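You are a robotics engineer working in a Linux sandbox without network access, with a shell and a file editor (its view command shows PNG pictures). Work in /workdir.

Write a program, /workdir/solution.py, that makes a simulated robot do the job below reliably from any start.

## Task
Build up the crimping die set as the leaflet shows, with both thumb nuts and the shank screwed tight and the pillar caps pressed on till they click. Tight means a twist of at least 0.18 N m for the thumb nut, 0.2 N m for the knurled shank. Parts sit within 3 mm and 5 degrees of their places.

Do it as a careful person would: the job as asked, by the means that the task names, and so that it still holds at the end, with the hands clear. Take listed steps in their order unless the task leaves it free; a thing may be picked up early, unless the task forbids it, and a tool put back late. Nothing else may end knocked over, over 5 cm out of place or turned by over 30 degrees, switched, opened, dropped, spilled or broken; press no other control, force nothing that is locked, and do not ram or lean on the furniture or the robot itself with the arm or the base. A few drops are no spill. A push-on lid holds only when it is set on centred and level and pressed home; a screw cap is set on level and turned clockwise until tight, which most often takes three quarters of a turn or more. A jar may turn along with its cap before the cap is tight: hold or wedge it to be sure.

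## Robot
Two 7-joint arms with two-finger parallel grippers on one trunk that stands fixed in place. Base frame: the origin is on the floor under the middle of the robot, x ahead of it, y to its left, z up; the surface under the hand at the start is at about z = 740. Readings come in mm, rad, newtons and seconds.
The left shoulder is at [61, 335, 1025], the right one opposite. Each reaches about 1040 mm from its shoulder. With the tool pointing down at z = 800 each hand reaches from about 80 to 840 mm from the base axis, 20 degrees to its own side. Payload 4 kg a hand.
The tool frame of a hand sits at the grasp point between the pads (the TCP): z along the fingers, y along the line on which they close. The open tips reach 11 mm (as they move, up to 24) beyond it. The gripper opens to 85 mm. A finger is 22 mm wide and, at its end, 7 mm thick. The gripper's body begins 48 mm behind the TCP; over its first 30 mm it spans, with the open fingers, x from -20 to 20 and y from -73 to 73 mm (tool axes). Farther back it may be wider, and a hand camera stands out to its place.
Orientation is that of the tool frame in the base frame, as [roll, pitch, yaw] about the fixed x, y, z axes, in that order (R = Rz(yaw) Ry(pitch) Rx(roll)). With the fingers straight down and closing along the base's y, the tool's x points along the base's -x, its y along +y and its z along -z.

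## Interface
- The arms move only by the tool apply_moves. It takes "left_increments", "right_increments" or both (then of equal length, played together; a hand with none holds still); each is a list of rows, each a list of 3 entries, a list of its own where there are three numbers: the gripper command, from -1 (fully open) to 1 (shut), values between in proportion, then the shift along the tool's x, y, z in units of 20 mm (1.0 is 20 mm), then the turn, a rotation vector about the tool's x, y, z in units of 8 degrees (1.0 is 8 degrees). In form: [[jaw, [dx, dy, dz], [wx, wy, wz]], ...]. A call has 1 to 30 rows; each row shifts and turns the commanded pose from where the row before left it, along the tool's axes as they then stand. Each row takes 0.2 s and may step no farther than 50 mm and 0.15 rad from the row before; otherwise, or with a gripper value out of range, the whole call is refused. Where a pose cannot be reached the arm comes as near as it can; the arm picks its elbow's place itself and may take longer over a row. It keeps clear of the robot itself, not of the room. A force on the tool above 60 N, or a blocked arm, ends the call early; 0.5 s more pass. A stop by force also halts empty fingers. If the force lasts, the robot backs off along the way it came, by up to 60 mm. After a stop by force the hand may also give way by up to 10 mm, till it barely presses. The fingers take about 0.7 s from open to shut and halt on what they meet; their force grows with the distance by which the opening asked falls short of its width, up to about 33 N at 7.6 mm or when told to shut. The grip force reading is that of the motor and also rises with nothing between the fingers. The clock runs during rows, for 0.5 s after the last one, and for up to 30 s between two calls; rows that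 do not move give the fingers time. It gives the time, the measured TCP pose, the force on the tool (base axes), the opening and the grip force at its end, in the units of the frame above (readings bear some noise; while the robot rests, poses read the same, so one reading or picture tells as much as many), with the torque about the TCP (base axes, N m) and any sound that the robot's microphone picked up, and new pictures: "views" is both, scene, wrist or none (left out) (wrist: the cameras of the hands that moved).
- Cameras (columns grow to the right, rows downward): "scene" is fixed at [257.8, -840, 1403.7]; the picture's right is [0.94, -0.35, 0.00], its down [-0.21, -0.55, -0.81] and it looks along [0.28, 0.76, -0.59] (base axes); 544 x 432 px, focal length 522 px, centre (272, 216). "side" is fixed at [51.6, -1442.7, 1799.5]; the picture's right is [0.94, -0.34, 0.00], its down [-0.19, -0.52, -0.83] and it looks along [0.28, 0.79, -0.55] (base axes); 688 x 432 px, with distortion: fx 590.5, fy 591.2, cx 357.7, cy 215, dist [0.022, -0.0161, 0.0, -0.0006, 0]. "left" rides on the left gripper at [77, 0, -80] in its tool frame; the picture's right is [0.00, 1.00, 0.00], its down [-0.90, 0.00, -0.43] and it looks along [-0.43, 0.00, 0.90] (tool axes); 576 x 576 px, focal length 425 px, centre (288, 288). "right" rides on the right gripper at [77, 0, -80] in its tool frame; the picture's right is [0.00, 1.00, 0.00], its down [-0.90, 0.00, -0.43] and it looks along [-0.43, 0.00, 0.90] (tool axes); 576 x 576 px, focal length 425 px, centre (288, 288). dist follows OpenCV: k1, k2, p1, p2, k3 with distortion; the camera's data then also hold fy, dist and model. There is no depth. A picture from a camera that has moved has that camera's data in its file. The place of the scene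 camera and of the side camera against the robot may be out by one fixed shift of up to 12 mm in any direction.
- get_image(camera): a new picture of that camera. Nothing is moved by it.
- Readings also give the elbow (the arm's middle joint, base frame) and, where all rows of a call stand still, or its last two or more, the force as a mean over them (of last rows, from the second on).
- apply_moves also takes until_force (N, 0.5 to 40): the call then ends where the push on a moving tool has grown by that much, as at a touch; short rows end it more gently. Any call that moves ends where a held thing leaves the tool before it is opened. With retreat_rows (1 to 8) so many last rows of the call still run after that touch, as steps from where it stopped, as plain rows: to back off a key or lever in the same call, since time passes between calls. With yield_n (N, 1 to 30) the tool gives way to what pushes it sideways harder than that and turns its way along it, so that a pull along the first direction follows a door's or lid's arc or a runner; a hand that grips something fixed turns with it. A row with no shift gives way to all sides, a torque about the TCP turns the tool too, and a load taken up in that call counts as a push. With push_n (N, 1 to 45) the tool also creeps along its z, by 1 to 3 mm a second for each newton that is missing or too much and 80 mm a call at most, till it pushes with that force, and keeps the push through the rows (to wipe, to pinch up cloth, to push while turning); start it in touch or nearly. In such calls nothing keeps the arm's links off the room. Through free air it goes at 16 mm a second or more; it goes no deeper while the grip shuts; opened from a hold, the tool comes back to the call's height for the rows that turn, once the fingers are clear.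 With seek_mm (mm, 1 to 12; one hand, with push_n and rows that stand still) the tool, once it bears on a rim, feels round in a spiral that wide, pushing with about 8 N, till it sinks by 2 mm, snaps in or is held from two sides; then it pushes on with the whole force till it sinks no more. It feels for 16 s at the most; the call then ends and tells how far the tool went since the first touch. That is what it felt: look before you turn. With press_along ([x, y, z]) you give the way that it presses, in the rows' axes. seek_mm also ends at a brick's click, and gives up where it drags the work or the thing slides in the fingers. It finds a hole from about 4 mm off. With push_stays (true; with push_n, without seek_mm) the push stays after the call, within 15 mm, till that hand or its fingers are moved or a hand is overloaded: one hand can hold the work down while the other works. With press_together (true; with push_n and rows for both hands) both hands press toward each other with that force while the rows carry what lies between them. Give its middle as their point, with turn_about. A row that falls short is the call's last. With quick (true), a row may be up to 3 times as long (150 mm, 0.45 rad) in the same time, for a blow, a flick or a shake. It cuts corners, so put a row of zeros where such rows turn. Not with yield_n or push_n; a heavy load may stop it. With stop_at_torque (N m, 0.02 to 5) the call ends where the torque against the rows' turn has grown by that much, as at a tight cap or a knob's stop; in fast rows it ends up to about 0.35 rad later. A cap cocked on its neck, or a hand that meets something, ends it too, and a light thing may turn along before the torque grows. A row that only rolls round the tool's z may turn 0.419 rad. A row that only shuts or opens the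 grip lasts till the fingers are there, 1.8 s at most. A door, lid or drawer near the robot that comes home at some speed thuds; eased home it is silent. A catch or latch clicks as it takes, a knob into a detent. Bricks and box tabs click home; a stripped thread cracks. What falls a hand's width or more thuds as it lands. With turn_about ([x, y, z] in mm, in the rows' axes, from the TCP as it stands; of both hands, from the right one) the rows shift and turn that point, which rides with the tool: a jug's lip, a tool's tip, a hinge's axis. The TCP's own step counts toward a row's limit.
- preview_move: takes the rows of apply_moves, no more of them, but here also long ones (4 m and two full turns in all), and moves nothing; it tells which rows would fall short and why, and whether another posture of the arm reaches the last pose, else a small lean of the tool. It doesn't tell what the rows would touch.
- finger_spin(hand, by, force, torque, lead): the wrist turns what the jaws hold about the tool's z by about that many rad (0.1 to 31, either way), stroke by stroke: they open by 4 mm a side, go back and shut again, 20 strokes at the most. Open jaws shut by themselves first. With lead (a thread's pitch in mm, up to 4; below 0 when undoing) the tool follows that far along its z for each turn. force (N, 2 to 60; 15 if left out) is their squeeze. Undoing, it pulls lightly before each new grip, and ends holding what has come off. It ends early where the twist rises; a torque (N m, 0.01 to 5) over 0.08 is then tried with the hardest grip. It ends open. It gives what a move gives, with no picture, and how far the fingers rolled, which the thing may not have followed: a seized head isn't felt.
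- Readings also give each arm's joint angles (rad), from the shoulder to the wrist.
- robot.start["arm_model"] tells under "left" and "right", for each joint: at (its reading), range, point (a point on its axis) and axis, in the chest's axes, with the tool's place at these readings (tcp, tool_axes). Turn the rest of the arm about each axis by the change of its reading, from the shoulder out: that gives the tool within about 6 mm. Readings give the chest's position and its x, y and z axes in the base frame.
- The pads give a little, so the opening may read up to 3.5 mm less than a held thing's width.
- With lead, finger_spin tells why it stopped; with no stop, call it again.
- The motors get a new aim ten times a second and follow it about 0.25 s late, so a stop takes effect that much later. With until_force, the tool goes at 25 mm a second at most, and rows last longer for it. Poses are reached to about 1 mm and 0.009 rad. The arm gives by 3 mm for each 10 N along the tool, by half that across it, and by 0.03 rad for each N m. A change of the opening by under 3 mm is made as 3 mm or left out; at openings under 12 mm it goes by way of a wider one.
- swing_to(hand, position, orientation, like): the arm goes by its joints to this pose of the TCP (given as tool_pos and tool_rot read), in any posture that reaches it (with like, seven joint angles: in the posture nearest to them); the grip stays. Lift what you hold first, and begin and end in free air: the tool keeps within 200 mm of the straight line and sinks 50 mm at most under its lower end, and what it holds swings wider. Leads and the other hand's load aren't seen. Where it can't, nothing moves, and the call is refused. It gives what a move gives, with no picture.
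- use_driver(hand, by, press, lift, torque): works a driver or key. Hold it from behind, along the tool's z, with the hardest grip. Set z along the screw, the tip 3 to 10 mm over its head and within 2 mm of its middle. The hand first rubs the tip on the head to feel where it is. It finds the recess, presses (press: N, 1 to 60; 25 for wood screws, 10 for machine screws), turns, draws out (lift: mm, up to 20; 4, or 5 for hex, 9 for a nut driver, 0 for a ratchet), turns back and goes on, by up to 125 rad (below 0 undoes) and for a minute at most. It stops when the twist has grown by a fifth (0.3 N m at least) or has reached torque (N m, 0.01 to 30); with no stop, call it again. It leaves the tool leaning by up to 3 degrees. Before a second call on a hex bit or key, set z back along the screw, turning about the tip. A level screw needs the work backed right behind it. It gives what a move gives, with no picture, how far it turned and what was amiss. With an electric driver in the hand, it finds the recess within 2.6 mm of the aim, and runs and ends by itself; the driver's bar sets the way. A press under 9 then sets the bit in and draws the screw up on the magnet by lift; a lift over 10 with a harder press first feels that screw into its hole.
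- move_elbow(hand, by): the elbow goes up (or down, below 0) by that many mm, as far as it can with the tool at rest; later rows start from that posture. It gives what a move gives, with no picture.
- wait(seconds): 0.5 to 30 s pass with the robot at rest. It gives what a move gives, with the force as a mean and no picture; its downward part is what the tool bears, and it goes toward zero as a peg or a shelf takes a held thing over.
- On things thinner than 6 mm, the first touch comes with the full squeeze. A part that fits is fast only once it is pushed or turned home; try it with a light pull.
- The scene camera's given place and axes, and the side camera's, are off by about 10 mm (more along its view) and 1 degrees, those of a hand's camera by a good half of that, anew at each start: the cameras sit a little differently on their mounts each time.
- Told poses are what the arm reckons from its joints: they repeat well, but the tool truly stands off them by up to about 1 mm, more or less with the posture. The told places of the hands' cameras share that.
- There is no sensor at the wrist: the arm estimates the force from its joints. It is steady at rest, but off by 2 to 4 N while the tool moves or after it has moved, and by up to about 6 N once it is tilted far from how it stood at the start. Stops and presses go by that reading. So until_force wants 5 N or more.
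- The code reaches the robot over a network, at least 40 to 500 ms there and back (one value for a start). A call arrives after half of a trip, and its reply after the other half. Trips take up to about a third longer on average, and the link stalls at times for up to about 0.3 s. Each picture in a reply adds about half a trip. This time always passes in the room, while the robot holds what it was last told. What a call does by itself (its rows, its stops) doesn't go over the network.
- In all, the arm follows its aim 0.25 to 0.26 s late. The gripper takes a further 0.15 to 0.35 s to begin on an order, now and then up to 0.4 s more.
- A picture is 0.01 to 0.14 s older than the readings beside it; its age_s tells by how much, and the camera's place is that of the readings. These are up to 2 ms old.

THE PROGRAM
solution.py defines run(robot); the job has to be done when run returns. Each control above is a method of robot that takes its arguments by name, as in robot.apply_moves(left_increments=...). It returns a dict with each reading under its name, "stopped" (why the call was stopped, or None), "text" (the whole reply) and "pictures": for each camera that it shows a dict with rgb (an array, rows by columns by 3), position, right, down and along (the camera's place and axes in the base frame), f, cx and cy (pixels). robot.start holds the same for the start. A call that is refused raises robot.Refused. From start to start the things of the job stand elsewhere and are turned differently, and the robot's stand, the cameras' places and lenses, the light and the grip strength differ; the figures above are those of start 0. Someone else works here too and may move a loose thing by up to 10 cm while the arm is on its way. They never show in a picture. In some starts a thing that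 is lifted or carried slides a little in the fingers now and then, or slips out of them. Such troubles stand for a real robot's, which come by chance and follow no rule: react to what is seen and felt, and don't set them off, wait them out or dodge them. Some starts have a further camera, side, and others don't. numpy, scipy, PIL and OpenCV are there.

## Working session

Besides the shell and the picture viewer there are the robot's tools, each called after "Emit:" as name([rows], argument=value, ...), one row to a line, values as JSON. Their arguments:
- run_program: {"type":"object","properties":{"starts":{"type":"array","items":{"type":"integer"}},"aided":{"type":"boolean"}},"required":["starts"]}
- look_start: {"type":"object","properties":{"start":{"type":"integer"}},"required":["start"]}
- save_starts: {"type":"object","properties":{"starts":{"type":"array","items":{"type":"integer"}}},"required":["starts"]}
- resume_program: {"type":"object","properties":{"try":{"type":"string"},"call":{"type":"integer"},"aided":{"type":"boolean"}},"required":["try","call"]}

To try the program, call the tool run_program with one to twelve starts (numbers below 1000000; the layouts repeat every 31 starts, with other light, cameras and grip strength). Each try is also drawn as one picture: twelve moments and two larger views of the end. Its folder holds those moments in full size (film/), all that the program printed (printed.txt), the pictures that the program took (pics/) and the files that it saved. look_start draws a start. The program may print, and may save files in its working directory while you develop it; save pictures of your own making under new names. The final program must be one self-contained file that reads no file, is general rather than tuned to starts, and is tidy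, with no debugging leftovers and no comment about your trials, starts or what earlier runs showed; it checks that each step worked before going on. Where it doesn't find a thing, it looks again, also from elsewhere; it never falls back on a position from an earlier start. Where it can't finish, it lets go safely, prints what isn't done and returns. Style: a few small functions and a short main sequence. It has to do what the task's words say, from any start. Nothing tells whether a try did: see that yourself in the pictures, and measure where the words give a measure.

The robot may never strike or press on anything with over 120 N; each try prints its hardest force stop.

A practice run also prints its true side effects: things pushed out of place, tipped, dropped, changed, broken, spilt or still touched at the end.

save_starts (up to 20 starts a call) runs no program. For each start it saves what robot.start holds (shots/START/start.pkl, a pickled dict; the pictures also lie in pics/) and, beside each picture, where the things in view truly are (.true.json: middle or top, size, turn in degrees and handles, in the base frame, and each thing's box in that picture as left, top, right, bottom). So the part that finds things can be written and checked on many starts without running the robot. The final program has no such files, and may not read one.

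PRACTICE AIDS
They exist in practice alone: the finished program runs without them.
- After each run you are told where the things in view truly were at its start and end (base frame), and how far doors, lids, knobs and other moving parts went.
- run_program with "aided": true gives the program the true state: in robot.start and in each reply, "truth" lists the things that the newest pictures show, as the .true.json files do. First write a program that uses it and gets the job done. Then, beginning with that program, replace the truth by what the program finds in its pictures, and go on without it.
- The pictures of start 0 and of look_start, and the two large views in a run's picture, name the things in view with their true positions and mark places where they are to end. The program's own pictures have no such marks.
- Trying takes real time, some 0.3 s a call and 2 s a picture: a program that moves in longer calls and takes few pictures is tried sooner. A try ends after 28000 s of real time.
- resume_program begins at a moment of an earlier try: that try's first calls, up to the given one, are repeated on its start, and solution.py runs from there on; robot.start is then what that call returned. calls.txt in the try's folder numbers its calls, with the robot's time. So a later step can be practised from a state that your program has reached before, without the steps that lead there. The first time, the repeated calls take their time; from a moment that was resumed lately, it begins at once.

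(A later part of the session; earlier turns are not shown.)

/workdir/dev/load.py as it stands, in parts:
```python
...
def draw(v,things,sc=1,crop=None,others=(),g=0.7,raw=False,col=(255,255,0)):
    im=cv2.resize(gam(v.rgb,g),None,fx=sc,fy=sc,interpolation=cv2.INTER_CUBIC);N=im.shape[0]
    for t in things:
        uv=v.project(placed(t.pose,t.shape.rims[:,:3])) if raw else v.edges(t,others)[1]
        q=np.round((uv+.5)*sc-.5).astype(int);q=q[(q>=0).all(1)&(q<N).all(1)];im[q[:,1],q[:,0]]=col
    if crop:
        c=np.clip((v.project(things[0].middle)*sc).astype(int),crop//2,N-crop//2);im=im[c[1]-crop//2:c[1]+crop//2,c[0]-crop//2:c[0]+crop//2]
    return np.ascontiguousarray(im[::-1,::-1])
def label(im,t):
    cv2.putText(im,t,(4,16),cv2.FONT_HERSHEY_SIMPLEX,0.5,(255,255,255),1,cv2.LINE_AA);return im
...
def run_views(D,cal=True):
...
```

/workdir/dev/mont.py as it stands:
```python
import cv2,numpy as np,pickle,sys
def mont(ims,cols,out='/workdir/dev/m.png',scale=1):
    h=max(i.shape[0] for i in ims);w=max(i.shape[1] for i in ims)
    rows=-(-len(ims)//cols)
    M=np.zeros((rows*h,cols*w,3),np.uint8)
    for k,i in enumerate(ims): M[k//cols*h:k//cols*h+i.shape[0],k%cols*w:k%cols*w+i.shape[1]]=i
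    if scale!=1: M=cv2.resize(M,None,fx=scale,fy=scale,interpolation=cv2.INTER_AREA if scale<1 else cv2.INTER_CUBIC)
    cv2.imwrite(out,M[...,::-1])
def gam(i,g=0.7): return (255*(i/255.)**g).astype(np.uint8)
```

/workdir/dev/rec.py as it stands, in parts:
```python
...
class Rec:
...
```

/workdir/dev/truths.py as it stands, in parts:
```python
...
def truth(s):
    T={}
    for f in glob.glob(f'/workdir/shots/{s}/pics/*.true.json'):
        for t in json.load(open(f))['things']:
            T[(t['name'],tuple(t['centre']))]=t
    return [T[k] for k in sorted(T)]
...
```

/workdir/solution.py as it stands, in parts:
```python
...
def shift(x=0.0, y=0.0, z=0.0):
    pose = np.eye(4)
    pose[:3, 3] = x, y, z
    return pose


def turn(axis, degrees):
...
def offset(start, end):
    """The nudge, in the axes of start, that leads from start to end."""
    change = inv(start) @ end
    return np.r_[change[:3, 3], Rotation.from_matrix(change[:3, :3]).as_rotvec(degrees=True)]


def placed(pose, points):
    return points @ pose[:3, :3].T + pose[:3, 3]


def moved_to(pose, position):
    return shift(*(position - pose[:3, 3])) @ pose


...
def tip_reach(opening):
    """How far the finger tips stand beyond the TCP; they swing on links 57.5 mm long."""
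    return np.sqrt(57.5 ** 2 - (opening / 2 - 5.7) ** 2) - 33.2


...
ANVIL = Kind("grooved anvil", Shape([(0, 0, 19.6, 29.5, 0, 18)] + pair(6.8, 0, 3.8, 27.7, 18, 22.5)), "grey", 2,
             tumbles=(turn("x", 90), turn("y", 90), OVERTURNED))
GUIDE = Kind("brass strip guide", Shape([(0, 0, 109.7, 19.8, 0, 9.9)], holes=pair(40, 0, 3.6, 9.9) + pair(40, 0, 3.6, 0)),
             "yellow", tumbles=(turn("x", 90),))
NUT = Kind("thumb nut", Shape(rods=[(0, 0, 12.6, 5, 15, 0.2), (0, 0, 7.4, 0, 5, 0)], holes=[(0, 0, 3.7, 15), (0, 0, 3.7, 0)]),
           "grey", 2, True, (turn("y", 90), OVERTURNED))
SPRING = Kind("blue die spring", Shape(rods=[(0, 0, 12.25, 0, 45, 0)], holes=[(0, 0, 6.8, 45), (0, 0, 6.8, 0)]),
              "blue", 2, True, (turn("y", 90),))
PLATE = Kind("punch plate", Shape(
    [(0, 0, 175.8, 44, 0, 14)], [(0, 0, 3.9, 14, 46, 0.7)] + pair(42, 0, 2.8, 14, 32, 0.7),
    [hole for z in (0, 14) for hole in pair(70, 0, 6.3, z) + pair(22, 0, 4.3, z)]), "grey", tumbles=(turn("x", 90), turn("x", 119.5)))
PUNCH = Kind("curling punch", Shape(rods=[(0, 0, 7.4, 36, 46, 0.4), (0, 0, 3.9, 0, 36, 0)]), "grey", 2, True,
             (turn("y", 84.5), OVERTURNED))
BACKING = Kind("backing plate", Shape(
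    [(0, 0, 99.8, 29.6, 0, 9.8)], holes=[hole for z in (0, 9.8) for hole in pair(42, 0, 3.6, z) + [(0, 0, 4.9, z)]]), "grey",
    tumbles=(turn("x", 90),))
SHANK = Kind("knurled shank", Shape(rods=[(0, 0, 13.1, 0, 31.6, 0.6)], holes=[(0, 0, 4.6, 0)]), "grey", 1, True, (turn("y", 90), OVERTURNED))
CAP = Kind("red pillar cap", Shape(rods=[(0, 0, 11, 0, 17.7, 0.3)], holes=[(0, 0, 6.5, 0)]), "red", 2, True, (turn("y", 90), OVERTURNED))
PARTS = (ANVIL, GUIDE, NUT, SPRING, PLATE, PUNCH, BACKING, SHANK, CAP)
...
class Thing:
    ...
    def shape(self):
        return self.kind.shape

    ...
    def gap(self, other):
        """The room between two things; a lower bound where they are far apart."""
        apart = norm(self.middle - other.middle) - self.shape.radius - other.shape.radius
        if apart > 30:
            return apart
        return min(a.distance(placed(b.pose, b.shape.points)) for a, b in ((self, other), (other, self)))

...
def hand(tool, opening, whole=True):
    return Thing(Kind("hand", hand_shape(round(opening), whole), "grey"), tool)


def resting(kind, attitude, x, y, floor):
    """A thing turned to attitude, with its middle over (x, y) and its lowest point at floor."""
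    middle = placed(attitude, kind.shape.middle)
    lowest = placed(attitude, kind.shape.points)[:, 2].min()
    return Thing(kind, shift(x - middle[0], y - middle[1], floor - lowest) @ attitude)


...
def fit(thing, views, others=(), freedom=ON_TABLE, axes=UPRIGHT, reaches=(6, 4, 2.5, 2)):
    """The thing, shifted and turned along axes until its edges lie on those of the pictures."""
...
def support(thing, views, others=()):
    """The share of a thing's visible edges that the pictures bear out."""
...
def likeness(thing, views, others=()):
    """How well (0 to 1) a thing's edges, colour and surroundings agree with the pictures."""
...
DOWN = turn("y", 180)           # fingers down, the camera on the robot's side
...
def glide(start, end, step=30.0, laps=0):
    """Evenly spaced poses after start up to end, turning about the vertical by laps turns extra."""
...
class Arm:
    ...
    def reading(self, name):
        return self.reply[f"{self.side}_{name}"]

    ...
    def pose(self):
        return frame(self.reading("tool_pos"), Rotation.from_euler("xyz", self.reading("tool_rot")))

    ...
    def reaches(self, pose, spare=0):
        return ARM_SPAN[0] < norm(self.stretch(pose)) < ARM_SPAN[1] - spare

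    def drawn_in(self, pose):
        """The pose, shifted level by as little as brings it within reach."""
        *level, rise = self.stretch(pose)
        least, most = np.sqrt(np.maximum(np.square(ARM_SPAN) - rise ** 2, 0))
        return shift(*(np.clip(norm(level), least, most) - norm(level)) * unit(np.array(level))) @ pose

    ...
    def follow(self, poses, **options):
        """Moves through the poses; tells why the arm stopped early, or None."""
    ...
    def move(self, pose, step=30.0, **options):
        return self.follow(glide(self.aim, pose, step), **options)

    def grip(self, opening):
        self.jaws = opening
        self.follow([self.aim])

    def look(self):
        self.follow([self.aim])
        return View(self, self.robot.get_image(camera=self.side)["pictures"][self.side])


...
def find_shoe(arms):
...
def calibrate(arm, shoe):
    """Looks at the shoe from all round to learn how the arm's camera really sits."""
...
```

```bash
cd /workdir; cat dev/src/20_vision.py dev/src/30_arm.py dev/src/40_bench.py
```

```text
# ---------------------------------------------------------------- seeing

ON_TABLE = np.array([30, 30, 0.01, 0.01, 0.01, 20])     # how freely a fit may shift and turn a thing


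class View:
    """A picture from a hand camera, and where the hand was."""

    def __init__(self, arm, picture):
        axes = np.c_[picture["right"], picture["down"], picture["along"]]
        self.told = frame(picture["position"], Rotation.from_matrix(axes))
        self.arm, self.tool, self.rgb = arm, arm.pose, picture["rgb"]
        self.fingers = hand(arm.pose, arm.opening, whole=False)
        self.focal, self.centre = picture["f"], np.array([picture["cx"], picture["cy"]]) - 0.5

    @property
    def camera(self):
        return self.told @ self.arm.mount_error

    @property
    def eye(self):
        return self.camera[:3, 3]

    @cached_property
    def image(self):
        """The picture, smoothed, and balanced so that the green mat has its usual colour."""
        image = cv2.GaussianBlur(self.rgb.astype(np.float32), (0, 0), 0.8)
        some = image[::4, ::4].reshape(-1, 3)
        mat = some[(some[:, 1] > 2 * some[:, 0]) & (some[:, 1] > 1.1 * some[:, 2])]
        return image * np.float32(115 / np.median(mat[:, 1]) if len(mat) else 1)

    @cached_property
    def paints(self):
        red, green, blue = np.moveaxis(self.image + 4, 2, 0)
        masks = {"mat": (green > 1.65 * red) & (green > blue), "red": red > 1.8 * green,
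                 "blue": (blue > 1.2 * green) & (blue > 1.5 * red)}
        masks["yellow"] = (red > 1.4 * blue) & ~masks["red"] & ~masks["mat"]
        masks["grey"] = ~np.any(list(masks.values()), axis=0)
        return masks

    @cached_property
    def edge_maps(self):
        """For eight directions, how near each pixel is to an edge across that direction."""
        dx, dy = (cv2.Sobel(self.image, -1, i, 1 - i, scale=1 / 8) for i in (1, 0))
        slopes = np.array([norm(dx * float(np.cos(a)) + dy * float(np.sin(a)), axis=2)
                           for a in np.arange(8) * np.pi / 8])
        steepest = slopes.max(0) + 1e-3
        maps = (slopes / steepest) ** 6 * np.clip((steepest - 3) / 12, 0, 1)
        return np.array([cv2.GaussianBlur(m, (0, 0), 1.2) for m in maps], np.float16)

    def project(self, points):
        local = placed(inv(self.camera), points)
        return self.centre + self.focal * local[..., :2] / np.maximum(local[..., 2:], 1)

    def point_at(self, pixel, height):
        ray = self.camera[:3, :3] @ np.r_[(pixel - self.centre) / self.focal, 1]
        return self.eye + ray * (height - self.eye[2]) / min(ray[2], -1e-3)

    def shows(self, points, others=()):
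        """Which points lie in the picture, hidden neither by the fingers nor by the others."""
        seen = (np.abs(self.project(points) - self.centre) < self.centre - 4).all(1)
        if seen.any():
            eye, middle = self.eye, points.mean(0)
            spread, ray = norm(points - middle, axis=1).max(), unit(middle - eye)
            seen &= ~self.fingers.hides(points, eye, 0.8)
            for other in others:
                if norm(np.cross(other.middle - eye, ray)) < other.shape.radius + spread:
                    seen &= ~other.hides(points, eye, -0.4)
        return seen

    def edges(self, thing, others=()):
        """A thing's visible edge points, their pixels, and the edges' normals in the picture."""
        points, along = thing.shape.edges(placed(inv(thing.pose), self.eye))
        points, ahead = placed(thing.pose, points), placed(thing.pose, points + 0.1 * along)
        seen = self.shows(points, others)
        pixels = self.project(points[seen])
        return points[seen], pixels, unit(self.project(ahead[seen]) - pixels)[:, ::-1] * (-1, 1)

    def cover(self, things, grow=0):
        """The pixels that the things cover, and those within grow pixels of them."""
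        mask = np.zeros(self.rgb.shape[:2], np.uint8)
        for thing in things:
            for solid in thing.shape.solids:
                pixels = np.clip(self.project(placed(thing.pose, solid)), -5000, 5000)
                cv2.fillConvexPoly(mask, cv2.convexHull(np.round(pixels).astype(np.int32)), 1)
        return cv2.dilate(mask, np.ones((2 * grow + 1,) * 2, np.uint8)) > 0

    def nearest_edges(self, pixels, normals, reach):
        """How far along each normal the picture has an edge, and how clear (0 to 1) it is."""
        steps = np.arange(-reach - 1, reach + 1.1, 0.5)
        grid = pixels[:, None] + steps[:, None] * normals[:, None]
        beside = normals[:, None, ::-1] * (-1, 1)
        profile = np.mean([cv2.remap(self.image, np.float32(grid + k * beside), None, cv2.INTER_CUBIC,
                                     borderMode=cv2.BORDER_REPLICATE) for k in (-1, 0, 1)], axis=0)
        slope = norm(profile[:, 2:] - profile[:, :-2], axis=2)
        before, here, after, steps = slope[:, :-2], slope[:, 1:-1], slope[:, 2:], steps[2:-2]
        merit = ((here > before) & (here >= after)) * np.sqrt(here) * np.exp(-(steps / reach) ** 2)
        best = np.arange(len(pixels)), merit.argmax(1)
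        bend = np.minimum(before[best] - 2 * here[best] + after[best], -1e-6)
        fine = np.clip(0.25 * (before[best] - after[best]) / bend, -0.5, 0.5)
        return steps[best[1]] + fine, np.clip((here[best] - 2.5) / 10, 0, 1) * (merit[best] > 0)


def edge_misses(thing, view, others, reach):
    """For each visible edge point: the point, how its pixel moves across the edge as the point
    moves, by how many pixels it misses the picture's edge, and how clear that edge is."""
    points, pixels, normals = view.edges(thing, others)
    if not len(points):
        return np.zeros((0, 8))
    local = placed(inv(view.camera), points)
    slopes = np.c_[normals, -(normals * local[:, :2]).sum(1) / local[:, 2]] * view.focal / local[:, 2:]
    return np.column_stack([points, slopes @ view.camera[:3, :3].T, *view.nearest_edges(pixels, normals, reach)])


def levers(misses, pivot):
    """How the edge points' pixels answer to a nudge about pivot."""
    slopes = misses[:, 3:6] @ pivot[:3, :3]
    return np.c_[slopes, np.radians(np.cross(placed(inv(pivot), misses[:, :3]), slopes))]


def robust_step(lever, misses, reach, so_far, freedom):
    """The least-squares step that brings the edges home, paying little heed to stray ones."""
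    step, stiffness = np.zeros(len(freedom)), 4 / np.square(freedom)
    for scale in reach * np.array([1, 0.6, 0.4, 0.3, 0.3]):
        weight = misses[:, 7] ** 2 / (1 + ((misses[:, 6] - lever @ step) / scale) ** 2) ** 2
        step = np.linalg.solve(lever.T @ (lever * weight[:, None]) + np.diag(stiffness),
                               lever.T @ (weight * misses[:, 6]) - stiffness * so_far)
    return step


def fit(thing, views, others=(), freedom=ON_TABLE, axes=UPRIGHT, reaches=(6, 4, 2.5, 2)):
    """The thing, shifted and turned along axes until its edges lie on those of the pictures."""
    so_far = np.zeros(6)
    for reach in reaches:
        pivot = moved_to(axes, thing.middle)
        misses = np.vstack([edge_misses(thing, view, others, reach) for view in views])
        step = robust_step(levers(misses, pivot), misses, reach, so_far, freedom)
        so_far += step
        thing = Thing(thing.kind, pivot @ nudge(step) @ inv(pivot) @ thing.pose)
    return thing


def support(thing, views, others=()):
    """The share of a thing's visible edges that the pictures bear out."""
    shares = []
    for view in views:
        slack = max(0.9, 0.45 * view.focal / norm(thing.middle - view.eye))
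        misses = edge_misses(thing, view, others, 2 * slack)
        shares.extend(np.sqrt(misses[:, 7]) * np.exp(-0.5 * (misses[:, 6] / slack) ** 2))
    return np.sum(shares) / max(len(shares), 40)


def likeness(thing, views, others=()):
    """How well (0 to 1) a thing's edges, colour and surroundings agree with the pictures."""
    counts = np.zeros(4)
    for view in views:
        free = ~view.cover([view.fingers, *others], 2)
        painted = view.paints[thing.kind.paint]
        inside, around = view.cover([thing]) & free, view.cover([thing], 5) & ~view.cover([thing], 2) & free
        counts += [np.count_nonzero(m) for m in (inside & painted, inside, around & painted, around)]
    filled, spilt = counts[0] / (counts[1] + 1), counts[2] / (counts[3] + 1)
    return support(thing, views, others) * min(1, filled / 0.3) * (1 - spilt)


def patches(view, known, floor):
    """The paint and the pixels of each patch on the mat that no known thing accounts for."""
    free = ~view.cover([view.fingers], 12) & ~view.cover(known, 3)
    for paint in ("red", "blue", "yellow", "grey"):
        mask = cv2.morphologyEx(np.uint8(view.paints[paint] & free), cv2.MORPH_OPEN, np.ones((3, 3), np.uint8))
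        count, labels, stats, middles = cv2.connectedComponentsWithStats(mask)
        for i in range(1, count):
            spot = view.point_at(middles[i], floor + 15)
            area = stats[i, cv2.CC_STAT_AREA] * (norm(spot - view.eye) / view.focal) ** 2
            if area > 40 and 230 < spot[0] < 1020 and abs(spot[1]) < 750:
                yield paint, np.argwhere(labels == i)[:, ::-1], area


def best_overlay(kind, attitude, view, pixels, floor, yaws=None):
    """The resting thing whose edges best overlay the picture's, with its middle near the pixels."""
    low, high = pixels.min(0), pixels.max(0)
    height = resting(kind, attitude, 0, 0, floor).middle[2]
    middle = (low + high) / 2
    spot = view.point_at(middle, height)
    size = kind.shape.radius * view.focal / norm(spot - view.eye)
    span = np.clip((high - low) / 2 - 0.25 * size, 0, 90) + min(0.6 * size, 20)
    shifts = np.stack(np.meshgrid(*(np.arange(-int(s), s, 2) for s in span)), -1).reshape(-1, 2).astype(int)
    plain = kind.round and abs(attitude[2, 2]) > 0.99
    best = -1, 0, middle
    for yaw in yaws or range(0, 360, 360 if plain else int(np.clip(300 / kind.shape.radius, 3, 12))):
        _, at, normals = view.edges(resting(kind, turn("z", yaw) @ attitude, *spot[:2], floor))
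        if len(at) < 30:
            continue
        some = slice(None, None, len(at) // 100 + 1)
        way = np.round(np.arctan2(normals[some, 1], normals[some, 0]) * 8 / np.pi).astype(int) % 8
        at = np.clip(np.round(at[some]).astype(int) + shifts[:, None], 0, np.array(view.rgb.shape[1::-1]) - 1)
        scores = view.edge_maps[way, at[..., 1], at[..., 0]].mean(1, dtype=np.float32)
        if scores.max() > best[0]:
            best = scores.max(), yaw, middle + shifts[scores.argmax()]
    return resting(kind, turn("z", best[1]) @ attitude, *view.point_at(best[2], height)[:2], floor)


# ---------------------------------------------------------------- the arms

DOWN = turn("y", 180)           # fingers down, the camera on the robot's side
WIDE, SHUT = 85.0, 0.0
WRIST, ARM_SPAN = 309.5, (255, 727)     # from the TCP to the wrist, and from there to the shoulder


class Setback(Exception):
    """A step did not work out; what comes next has to start with a fresh look."""


def glide(start, end, step=30.0, laps=0):
    """Evenly spaced poses after start up to end, turning about the vertical by laps turns extra."""
    _, _, z, w = Rotation.from_matrix(end[:3, :3] @ start[:3, :3].T).as_quat(canonical=True)
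    yaw = np.degrees(2 * np.arctan2(z, w)) + 360 * laps
    tilt, way = offset(turn("z", yaw) @ start, end) * (0, 0, 0, 1, 1, 1), (end - start)[:3, 3]
    count = int(max(norm(way) / step, (abs(yaw) + norm(tilt)) / 8)) + 1
    return [moved_to(turn("z", s * yaw) @ start @ nudge(s * tilt), start[:3, 3] + s * way)
            for s in np.arange(1, count + 1) / count]


class Arm:
    def __init__(self, robot, side):
        self.robot, self.side, self.sign = robot, side, 1 if side == "left" else -1
        self.reply = robot.start
        joints = robot.start["arm_model"][side]["point"]
        self.shoulder = np.add(robot.start["chest position"], [*joints[0][:2], joints[1][2]])
        self.aim, self.jaws = self.pose, WIDE       # what the arm and the gripper were last told
        self.mount_error = np.eye(4)
        self.home = shift(380, self.sign * 390, 1060) @ turn("z", self.sign * 90) @ DOWN

    def reading(self, name):
        return self.reply[f"{self.side}_{name}"]

    @property
    def pose(self):
        return frame(self.reading("tool_pos"), Rotation.from_euler("xyz", self.reading("tool_rot")))

    @property
    def opening(self):
        return self.reading("width")

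    def stretch(self, pose):
        """From the shoulder to the wrist."""
        return pose[:3, 3] - WRIST * pose[:3, 2] - self.shoulder

    def reaches(self, pose, spare=0):
        return ARM_SPAN[0] < norm(self.stretch(pose)) < ARM_SPAN[1] - spare

    def drawn_in(self, pose):
        """The pose, shifted level by as little as brings it within reach."""
        *level, rise = self.stretch(pose)
        least, most = np.sqrt(np.maximum(np.square(ARM_SPAN) - rise ** 2, 0))
        return shift(*(np.clip(norm(level), least, most) - norm(level)) * unit(np.array(level))) @ pose

    def rows(self, poses):
        steps = [offset(a, b) for a, b in zip([self.aim, *poses], poses)]
        jaw = float(np.clip(1 - 2 * self.jaws / WIDE, -1, 1))
        return {f"{self.side}_increments": [[jaw, (s[:3] / 20).tolist(), (s[3:] / 8).tolist()]
                                            for s in np.round(steps, 6)]}

    def can_follow(self, poses):
        rows = self.rows(poses[::-(len(poses) // 30 + 1)][::-1])
        return "fall short" not in self.robot.preview_move(**rows)["text"]

    def follow(self, poses, **options):
        """Moves through the poses; tells why the arm stopped early, or None."""
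        for first in range(0, len(poses), 30):
            some = poses[first:first + 30]
            self.reply = self.robot.apply_moves(**self.rows(some), **options)
            miss = offset(some[-1], self.pose)
            astray = self.reply["stopped"] or "push_n" in options or norm(miss) > 4
            self.aim = self.pose if astray else some[-1]
            if self.reply["stopped"]:
                break
        return self.reply["stopped"]

    def move(self, pose, step=30.0, **options):
        return self.follow(glide(self.aim, pose, step), **options)

    def grip(self, opening):
        self.jaws = opening
        self.follow([self.aim])

    def look(self):
        self.follow([self.aim])
        return View(self, self.robot.get_image(camera=self.side)["pictures"][self.side])


# ---------------------------------------------------------------- calibration

TABLE = 740.0       # roughly; the calibration measures it


def viewpoint(spot, distance, yaw, tilt=0):
    """The tool pose that has spot in the middle of the hand camera's picture."""
    return shift(*spot) @ turn("z", yaw) @ DOWN @ turn("y", -tilt) @ shift(0.43 * distance - 77, 0, 80 - 0.9 * distance)


def sight_shoe(view, pixels, yaws=None):
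    """The shoe as one picture shows it, whatever the error of the camera's mount; else None."""
    rough = best_overlay(SHOE, UPRIGHT, view, pixels, TABLE, yaws)
    shoe = fit(rough, [view], freedom=(30, 30, 10, 1, 1, 20), reaches=(14, 10, 6, 4, 2.5, 2, 2))
    return shoe if support(shoe, [view]) > 0.62 else None


def find_shoe(arms):
    for (x, y), arm in itertools.product([(520, 80), (600, 0), (600, 200), (400, 200)], arms):
        arm.move(arm.drawn_in(shift(x, arm.sign * y, 1060) @ DOWN))
        view = arm.look()
        arm.move(arm.home)
        for paint, pixels, area in patches(view, [], TABLE):
            if paint == "grey" and 9000 < area < 50000 and (shoe := sight_shoe(view, pixels)):
                return shoe
    raise Setback("the die shoe was not found")


def solve_mount(arm, sightings, shoe):
    """Sets the arm's mount error so that all sightings put the shoe in one place, and gives that shoe."""
    marks = []
    for view, seen in sightings:
        points, pixels, _ = view.edges(seen)
        marks.append((view, placed(inv(seen.pose), points[::20]), pixels[::20]))

    def shoe_pose(guess):
        return shift(*guess[6:8], TABLE + guess[8]) @ turn("z", guess[9])

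    def misfit(guess):
        arm.mount_error = nudge(guess[:6])
        errors = [view.project(placed(shoe_pose(guess), points)) - pixels for view, points, pixels in marks]
        return np.r_[np.vstack(errors).ravel() / 3, guess[:3] / 8, guess[3:6] / 0.6, guess[8] / 0.3]

    best = least_squares(misfit, np.r_[np.zeros(6), shoe.pose[:2, 3], 0, heading(shoe.pose)]).x
    arm.mount_error = nudge(best[:6])
    return Thing(SHOE, shoe_pose(best))


def calibrate(arm, shoe):
    """Looks at the shoe from all round to learn how the arm's camera really sits."""
    views = []
    for yaw, tilt, x, y in ((0, 20, 0, 0), (0, 0, -20, 70), (0, 0, -20, -70), (90, 0, 0, 0), (180, 0, 0, 0), (270, 0, 0, 0)):
        spot = shoe.pose[:3, 3] + (x, arm.sign * y, 20)
        arm.move(arm.drawn_in(viewpoint(spot, 270, arm.sign * yaw, tilt)))
        views.append(arm.look())
    arm.move(arm.home @ turn("z", -arm.sign * 45))
    for needed in (2, 5):
        expected = placed(shoe.pose, SHOE.shape.points)
        sightings = [(view, seen) for view in views
                     if (seen := sight_shoe(view, view.project(expected), [heading(shoe.pose)]))]
        if len(sightings) < needed:
            raise Setback(f"the {arm.side} hand's camera could not be calibrated on the shoe")
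        shoe = solve_mount(arm, sightings, shoe)
    return shoe, views
```

```bash
cd /workdir; cat dev/rec.py dev/x1.py dev/load.py dev/truths.py; ls runs | tail -30
```

```text
# ======== dev recorder
import pickle, time
np.set_printoptions(precision=2, suppress=True, linewidth=200, legacy='1.25')
class Rec:
    def __init__(s, robot):
        s._r = robot; s.start = robot.start; s.Refused = robot.Refused; s._n = 0
        s._f = open('rec.pkl', 'wb'); s._dump('start', {}, robot.start)
    def _dump(s, name, k, r):
        r = dict(r)
        if r.get('pictures'):
            r['pictures'] = {c: {a: b for a, b in p.items() if a != 'rgb'} for c, p in r['pictures'].items()}
        pickle.dump((name, k, r), s._f); s._f.flush()
    def __getattr__(s, name):
        def call(**k):
            r = getattr(s._r, name)(**k); s._n += 1; s._dump(name, k, r); return r
        return call
def run(robot):
    robot=Rec(robot)
    arms=[Arm(robot,'right'),Arm(robot,'left')]
    for a in arms: a.move(a.home)
    shoe=find_shoe(arms)
    out={}
    for a in arms:
        shoe,cv=calibrate(a,shoe); print(a.side,offset(np.eye(4),a.mount_error),offset(np.eye(4),shoe.pose)[[0,1,2,5]])
        out[a.side]=(a.mount_error,shoe.pose)
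        for x,y in ((-200,370),(-200,120),(30,120),(30,370)):
            a.move(a.drawn_in(shift(shoe.pose[0,3]+x,shoe.pose[1,3]+a.sign*y,1060)@DOWN)); a.look()
        a.move(a.home)
    pickle.dump(out,open('cal.pkl','wb'))
import glob,pickle,json,time,sys,os
from mont import mont,gam
_src=''.join(open(f).read() for f in sorted(glob.glob('/workdir/dev/src/*.py')))
open('/workdir/dev/sol.py','w').write(_src)
import sol
from sol import *
np.set_printoptions(precision=2,suppress=True,linewidth=200,legacy='1.25')
class FakeArm:
    def __init__(s,pose,opening=85,err=None): s.pose=pose;s.opening=opening;s.mount_error=np.eye(4) if err is None else err
def tool_of(d,n): return frame(d[n+'_tool_pos'],Rotation.from_euler('xyz',d[n+'_tool_rot']))
def yaw_of(T): return np.degrees(np.arctan2(T[1,0],T[0,0]))
def draw(v,things,sc=1,crop=None,others=(),g=0.7,raw=False,col=(255,255,0)):
    im=cv2.resize(gam(v.rgb,g),None,fx=sc,fy=sc,interpolation=cv2.INTER_CUBIC);N=im.shape[0]
    for t in things:
        uv=v.project(placed(t.pose,t.shape.rims[:,:3])) if raw else v.edges(t,others)[1]
        q=np.round((uv+.5)*sc-.5).astype(int);q=q[(q>=0).all(1)&(q<N).all(1)];im[q[:,1],q[:,0]]=col
    if crop:
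        c=np.clip((v.project(things[0].middle)*sc).astype(int),crop//2,N-crop//2);im=im[c[1]-crop//2:c[1]+crop//2,c[0]-crop//2:c[0]+crop//2]
    return np.ascontiguousarray(im[::-1,::-1])
def label(im,t):
    cv2.putText(im,t,(4,16),cv2.FONT_HERSHEY_SIMPLEX,0.5,(255,255,255),1,cv2.LINE_AA);return im
def records(D):
    out=[]
    with open(D+'/rec.pkl','rb') as f:
        while True:
            try: out.append(pickle.load(f))
            except EOFError: break
    files=sorted((f for f in glob.glob(D+'/pics/*.png') if not os.path.basename(f).startswith('000_')),key=lambda f:(int(os.path.basename(f).split('_')[0]),f))
    i=0
    for name,k,r in out:
        for c,p in sorted((r.get('pictures') or {}).items()):
            if name=='start': p['file']=f'{D}/pics/000_{c}.png'
            else: p['file']=files[i] if i<len(files) else None;i+=1
    return out
def rgb(p): return dict(p,rgb=cv2.imread(p['file'])[...,::-1].copy())
def run_views(D,cal=True):
    R=records(D);arms={n:FakeArm(None) for n in('left','right')};V=[]
    if cal and os.path.exists(D+'/cal.pkl'):
        for n,c in pickle.load(open(D+'/cal.pkl','rb')).items(): arms[n].mount_error=c[0]
    for j,(name,k,r) in enumerate(R):
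        for n,a in arms.items():
            a.side=n
            if n+'_tool_pos' in r: a.pose=tool_of(r,n);a.opening=r[n+'_width']
        if name=='get_image' and k['camera'] in arms:
            v=View(arms[k['camera']],rgb(r['pictures'][k['camera']]));v.call=j;V.append(v)
    return V
import json,glob,pickle
def truth(s):
    T={}
    for f in glob.glob(f'/workdir/shots/{s}/pics/*.true.json'):
        for t in json.load(open(f))['things']:
            T[(t['name'],tuple(t['centre']))]=t
    return [T[k] for k in sorted(T)]
if __name__=='__main__':
    for s in range(31):
        d=pickle.load(open(f'/workdir/shots/{s}/start.pkl','rb'))
        print('==',s,d['left_tool_pos'],d['right_tool_pos'],d['chest position'],list(d['pictures']), d['pictures']['scene']['position'], [ (round(p['f']),p['rgb'].shape[:2], 'dist' in p) for p in d['pictures'].values()])
        T=truth(s)
        print('  ',len(T),'; '.join(f"{t['name'].split()[-1] if 'plate' not in t['name'] else t['name'][:4]+'P'} {[int(c) for c in t['centre']]} {int(t['yaw'])}" for t in T))
    S={}
    for s in range(31):
        for t in truth(s): S.setdefault(t['name'],set()).add((tuple(t['size']),t['tilt'], tuple(k for k in t)))
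    for k in S: print(k,S[k])
003_start0
004_start0
005_start0
006_start0
006_start18
006_start23
007_start13
007_start16
007_start18
007_start19
007_start2
007_start23
007_start25
007_start26
007_start29
007_start3
007_start7
007_start9
```

View /workdir/start0/pics/000_scene.png

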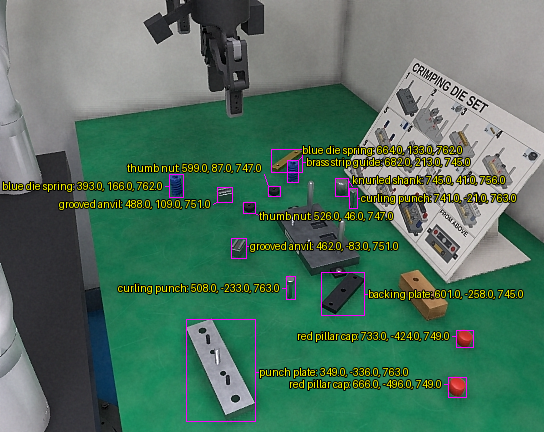

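```bash
cd /workdir/dev; cat > t3.py <<'E'
from load import *
from truths import truth
D='../runs/007_start'+sys.argv[1]
V=run_views(D)
print(len(V))
ims=[label(draw(v,[]),f'{i} {v.arm.side}') for i,v in enumerate(V)]
mont(ims,7,'m.png',0.45)
for t in truth(int(sys.argv[1])): print(t['name'],t['centre'],t['yaw'])
E
python3 t3.py 18; cat mont.py
```

```text
21
backing plate [717.0, -183.0, 745.0] -122.0
blue die spring [604.0, 208.0, 762.0] 61.0
blue die spring [809.0, 122.0, 762.0] 20.0
brass strip guide [471.0, 300.0, 745.0] 31.0
curling punch [790.0, -420.0, 763.0] 8.0
curling punch [819.0, -36.0, 763.0] -32.0
grooved anvil [618.0, 137.0, 751.0] -106.0
grooved anvil [729.0, 452.0, 751.0] 11.0
knurled shank [730.0, 201.0, 756.0] -80.0
punch plate [557.0, 22.0, 763.0] -32.0
red pillar cap [590.0, -213.0, 749.0] -145.0
red pillar cap [726.0, -324.0, 749.0] 5.0
thumb nut [578.0, 369.0, 747.0] 126.0
thumb nut [662.0, 187.0, 747.0] -40.0
import cv2,numpy as np,pickle,sys
def mont(ims,cols,out='/workdir/dev/m.png',scale=1):
    h=max(i.shape[0] for i in ims);w=max(i.shape[1] for i in ims)
    rows=-(-len(ims)//cols)
    M=np.zeros((rows*h,cols*w,3),np.uint8)
    for k,i in enumerate(ims): M[k//cols*h:k//cols*h+i.shape[0],k%cols*w:k%cols*w+i.shape[1]]=i
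    if scale!=1: M=cv2.resize(M,None,fx=scale,fy=scale,interpolation=cv2.INTER_AREA if scale<1 else cv2.INTER_CUBIC)
    cv2.imwrite(out,M[...,::-1])
def gam(i,g=0.7): return (255*(i/255.)**g).astype(np.uint8)
```

View /workdir/dev/m.png

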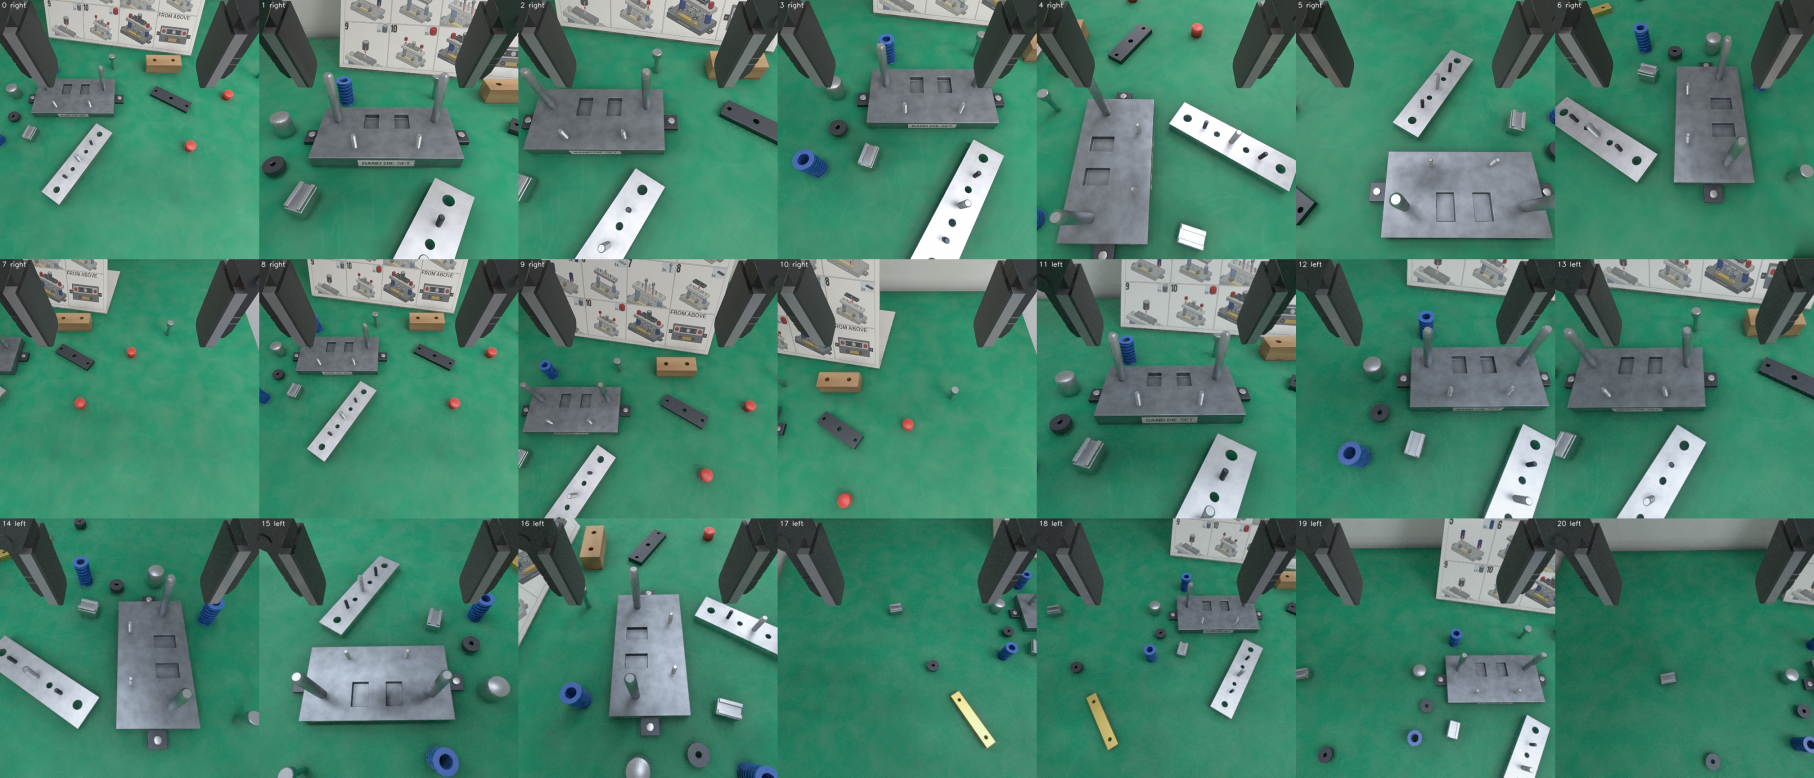

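```bash
cd /workdir/dev; cat > x2.py <<'E'

LOG=open('log.txt','w')
def log(*a): print(*a,file=LOG,flush=True)
GRIP={ANVIL:(8.5,29.5),GUIDE:(2,20),NUT:(6,25.5),SPRING:(25,24.5),PLATE:(2.5,44),PUNCH:(37.5,15),BACKING:(2,30),SHANK:(12,26),CAP:(4,22)}
STEPS=[(ANVIL,-22,18,14,6),(ANVIL,22,18,14,6),(GUIDE,0,-32,20,22),(NUT,-40,-32,30,12),(NUT,40,-32,30,12),(SPRING,-70,18,20,75),(SPRING,70,18,20,75),
 (PLATE,0,18,65,30),(PUNCH,-22,18,43,36),(PUNCH,22,18,43,36),(BACKING,0,18,89,22),(SHANK,0,18,99,12),(CAP,-70,18,81,14),(CAP,70,18,81,14)]
def hold_of(kind,tilt):
    z,w=GRIP[kind]; side=1 if tilt>=0 else -1
    return shift(side*11*(1-abs(tilt)/45),0,z)@DOWN@turn('y',tilt)@shift(side*11,0,-tip_reach(w))
def tool_yaw(arm,T): return (arm.sign*np.degrees(np.arctan2(-T[0,1],T[1,1]))+35)%360-35
def best_pose(arm,thing,hold,opening,obst,top):
    best=(1e9,None)
    for a in range(0,360,15 if thing.kind.round else 180):
        P=thing.pose@turn('z',a);T=P@hold
        if not(arm.reaches(T) and arm.reaches(shift(z=top-P[2,3])@T)): continue
        yw=tool_yaw(arm,T)
        if not -5<yw<295: continue
        h=hand(T,opening);g=min(h.gap(o) for o in obst)
        if g<1: continue
        c=30/min(g,15)+abs(yw-120)/100
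        if c<best[0]: best=(c,P)
    return best
def travel(arm,T,z):
    a=moved_to(arm.aim,np.r_[arm.aim[:2,3],max(z,arm.aim[2,3])]);b=moved_to(T,np.r_[T[:2,3],max(z,T[2,3])])
    d=arm.sign*(tool_yaw(arm,b)-tool_yaw(arm,a));laps=round(d/360)
    if abs(abs(d)-180)<25:
        laps=min((-1,0,1),key=lambda l:abs(tool_yaw(arm,(p:=glide(a,b,laps=l))[len(p)//2])-(tool_yaw(arm,a)+tool_yaw(arm,b))/2)+len(p))
    st=arm.follow([arm.drawn_in(p) for p in glide(arm.aim,a,20)+glide(a,b,laps=laps)+glide(b,T,20)])
    if st or norm(offset(T,arm.pose))>3: log('  travel',st,offset(T,arm.pose))
def rel(a,b): return offset(a,b)
def state(arm,tag,ref=None):
    r=arm.reply
    log('  ',tag,'t',r['clock'],'w',arm.opening,'gf',arm.reading('grip_force'),'F',arm.reading('force'),'M',arm.reading('torque'),'' if ref is None else ref, r['stopped'] or '', {k:v for k,v in r.items() if not k.startswith(('left','right','chest','clock','text','pictures','stopped','truth'))} or '')
def run(robot):
    robot=Rec(robot)
    arms=[Arm(robot,'right'),Arm(robot,'left')]
    for a in arms: a.move(a.home)
    shoe=find_shoe(arms);out={}
    for a in arms:
        shoe,cv=calibrate(a,shoe); out[a.side]=(a.mount_error,shoe.pose); a.move(a.home)
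    pickle.dump(out,open('cal.pkl','wb'))
    floor=shoe.pose[2,3];K={k.name:k for k in PARTS}
    tr=robot.start['truth']; tr=tr['things'] if isinstance(tr,dict) and 'things' in tr else tr
    log(str(tr)[:600])
    if isinstance(tr,dict): tr=[t for v in tr.values() for t in (v['things'] if isinstance(v,dict) else v)]
    tr={(t['name'],tuple(t['centre'])):t for t in tr}.values()
    loose=[resting(K[t['name']],turn('z',t['yaw']+(90 if t['name']=='grooved anvil' and t['size'][0]>t['size'][1] else 0)),*t['centre'][:2],floor) for t in tr if t['name'] in K]
    built=[shoe]
    for kind,x,y,z,entry in STEPS:
        goal=Thing(kind,shoe.pose@shift(x,y,z));w=GRIP[kind][1]
        top=max(placed(t.pose,t.shape.points)[:,2].max() for t in built)+15
        plans=[]
        for tilts in ((0,),(10,-10),(20,-20),(30,-30)):
            for part,arm,tilt in itertools.product([t for t in loose if t.kind is kind],arms,tilts):
                hold=hold_of(kind,tilt);obst=built+[t for t in loose if t is not part]
                c1,P=best_pose(arm,part,hold,w+14,obst,top)
                if P is None: continue
                c2,G=best_pose(arm,goal,hold,w+8,obst,top)
                if G is not None: plans.append((c1+c2+norm(part.middle-goal.middle)/300,part,arm,tilt,hold,P,G))
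            if plans: break
        if not plans: log('no plan',kind.name); continue
        _,part,arm,tilt,hold,P,G=min(plans,key=lambda p:p[0]);loose.remove(part)
        log('==',kind.name,x,arm.side,'tilt',tilt,'yaws',round(tool_yaw(arm,P@hold)),round(tool_yaw(arm,G@hold)),'call',robot._n)
        for o in arms:
            if o is not arm and norm(offset(o.aim,o.home))>5: travel(o,o.home,top+30)
        arm.jaws=w+14
        travel(arm,shift(z=40)@P@hold,top+30)
        v=arm.look();p=fit(Thing(kind,P),[v],built+loose,reaches=(10,6,4,2.5,2));lk=likeness(p,[v],built+loose);log('   above',rel(P,p.pose),round(lk,2))
        if lk<0.3: log('   lost');continue
        arm.move(p.pose@hold,10,until_force=10);state(arm,'down')
        arm.grip(0);state(arm,'grip')
        v=arm.look();p2=fit(p,[v],built+loose,reaches=(10,6,4,2.5,2));log('   gripped',rel(p.pose,p2.pose),round(likeness(p2,[v],built+loose),2))
        inhand=inv(v.tool)@p2.pose;log('   inhand',rel(inv(hold),inhand))
        H=shift(z=entry+6)@G
        travel(arm,H@inv(inhand),top+hold[2,3]);state(arm,'hover')
        for it in range(2):
            v=arm.look();h=Thing(kind,v.tool@inhand)
            h2=fit(h,[v],built,freedom=(3,1,1,0.5,3,1),axes=v.tool,reaches=(10,6,4,2.5,2))
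            s2=fit(shoe,[v],built[1:]+loose+[h2])
            log('   held',rel(h.pose,h2.pose),round(support(h2,[v],built),2),'shoe',rel(shoe.pose,s2.pose),round(support(s2,[v],built[1:]+loose+[h2]),2))
            G2=s2.pose@inv(shoe.pose)@G
            ih=inv(v.tool)@h2.pose if norm(rel(h.pose,h2.pose))>1.5 else inhand
            arm.move(shift(z=entry+3)@G2@inv(ih))
        arm.move(shift(z=-3)@G2@inv(ih),2,until_force=7);state(arm,'insert',rel(G2,arm.pose@ih))
        v=arm.look()
        if kind in (NUT,SHANK) and tilt==0:
            for i in range(8):
                arm.reply=robot.finger_spin(hand=arm.side,by=3.0,torque=0.3,lead=1.0,force=20);arm.aim=arm.pose;arm.jaws=w+8
                state(arm,'spin',rel(G2,arm.pose@ih));log(arm.reply['text'][:300])
                txt=arm.reply['text']
                v=arm.look();n=fit(Thing(kind,shift(z=rel(G2,arm.pose@ih)[2])@G2),[v],built,freedom=(.3,.3,10,.1,.1,.1),reaches=(14,10,6,4,2));log('   nut',rel(G2,n.pose))
                if 'tight' in txt or 'rose' in txt or 'twist' in txt: break
        elif kind is CAP:
            for f in (15,30,45):
                arm.move(shift(z=-20)@arm.aim,2,until_force=min(f,40));state(arm,'press',rel(G2,arm.pose@ih))
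        elif rel(G2,arm.pose@ih)[2]>2.5 and kind not in (NUT,SHANK):
            arm.follow([arm.aim]*2,push_n=10,seek_mm=3,press_along=(-arm.aim[2,:3]).tolist());state(arm,'seek',rel(G2,arm.pose@ih))
        arm.grip(w+8);state(arm,'open')
        arm.move(shift(z=30)@arm.aim,10)
        v=arm.look();s3=fit(shoe,[v],built[1:]+loose+[goal]);G3=s3.pose@inv(shoe.pose)@G
        e=fit(Thing(kind,G3),[v],built,freedom=(1,1,5,1,1,3));log('   end',rel(G3,e.pose),round(support(e,[v],built),2))
        built.append(goal)
    for a in arms: travel(a,a.home,920)
E
cat src/*.py rec.py x2.py > ../solution.py; python3 - <<'E'
from truths import truth
for t in truth(0): print(t['name'],t['size'],t['yaw'])
E
```

```text
backing plate [100.0, 30.0, 10.0] 33.0
blue die spring [25.0, 25.0, 45.0] 107.0
blue die spring [25.0, 25.0, 45.0] 46.0
brass strip guide [110.0, 20.0, 10.0] 34.0
curling punch [15.0, 15.0, 46.0] 78.0
curling punch [15.0, 15.0, 46.0] 37.0
grooved anvil [20.0, 30.0, 23.0] -41.0
grooved anvil [20.0, 30.0, 23.0] -89.0
knurled shank [27.0, 27.0, 32.0] -154.0
punch plate [176.0, 44.0, 46.0] -85.0
red pillar cap [22.0, 22.0, 18.0] 20.0
red pillar cap [22.0, 22.0, 18.0] 164.0
thumb nut [26.0, 26.0, 15.0] -179.0
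thumb nut [26.0, 26.0, 15.0] 149.0
```

Emit:
run_program(starts=[0], aided=true)

```text
start 0: the program ran to its end; ended at 826 s after 405 calls; force stops 0; side effects: none; picture: runs/008_start0/film.png
truly, at the start (base frame, mm): brass strip guide middle [682.0, 213.0, 745.0], turned 34.0 degrees; punch plate middle [349.0, -336.0, 763.0], turned -85.0 degrees; backing plate middle [601.0, -258.0, 745.0], turned 33.0 degrees; grooved anvil middle [462.0, -83.0, 751.0], turned -41.0 degrees; blue die spring middle [393.0, 166.0, 762.0], turned 107.0 degrees; curling punch middle [741.0, -21.0, 763.0], turned 37.0 degrees; grooved anvil middle [488.0, 109.0, 751.0], turned -89.0 degrees; blue die spring middle [664.0, 133.0, 762.0], turned 46.0 degrees; curling punch middle [508.0, -233.0, 763.0], turned 78.0 degrees; thumb nut middle [526.0, 46.0, 747.0], turned -179.0 degrees; red pillar cap middle [733.0, -424.0, 749.0], turned 164.0 degrees; thumb nut middle [599.0, 87.0, 747.0], turned 149.0 degrees; red pillar cap middle [666.0, -496.0, 749.0], turned 20.0 degrees; knurled shank middle [745.0, 41.0, 756.0], turned -154.0 degrees
truly, at the end (base frame, mm): brass strip guide middle [584.0, -100.0, 765.0], turned 90.0 degrees; punch plate middle [634.0, -100.0, 828.0], turned -90.0 degrees; backing plate middle [634.0, -99.0, 834.0], turned 90.0 degrees; grooved anvil middle [635.0, -78.0, 763.0], turned -90.0 degrees; blue die spring middle [635.0, -169.0, 782.0], turned 109.0 degrees; curling punch middle [634.0, -122.0, 806.0], turned 44.0 degrees; grooved anvil middle [635.0, -122.0, 763.0], turned -89.0 degrees; blue die spring middle [635.0, -29.0, 782.0], turned 54.0 degrees; curling punch middle [634.0, -78.0, 806.0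], turned 75.0 degrees; thumb nut middle [585.0, -60.0, 780.0], turned -102.0 degrees; red pillar cap middle [635.0, -30.0, 832.0], turned -163.0 degrees; thumb nut middle [585.0, -140.0, 781.0], turned 25.0 degrees; red pillar cap middle [635.0, -170.0, 833.0], turned 43.0 degrees; knurled shank middle [634.0, -100.0, 862.0], turned -151.0 degrees
```

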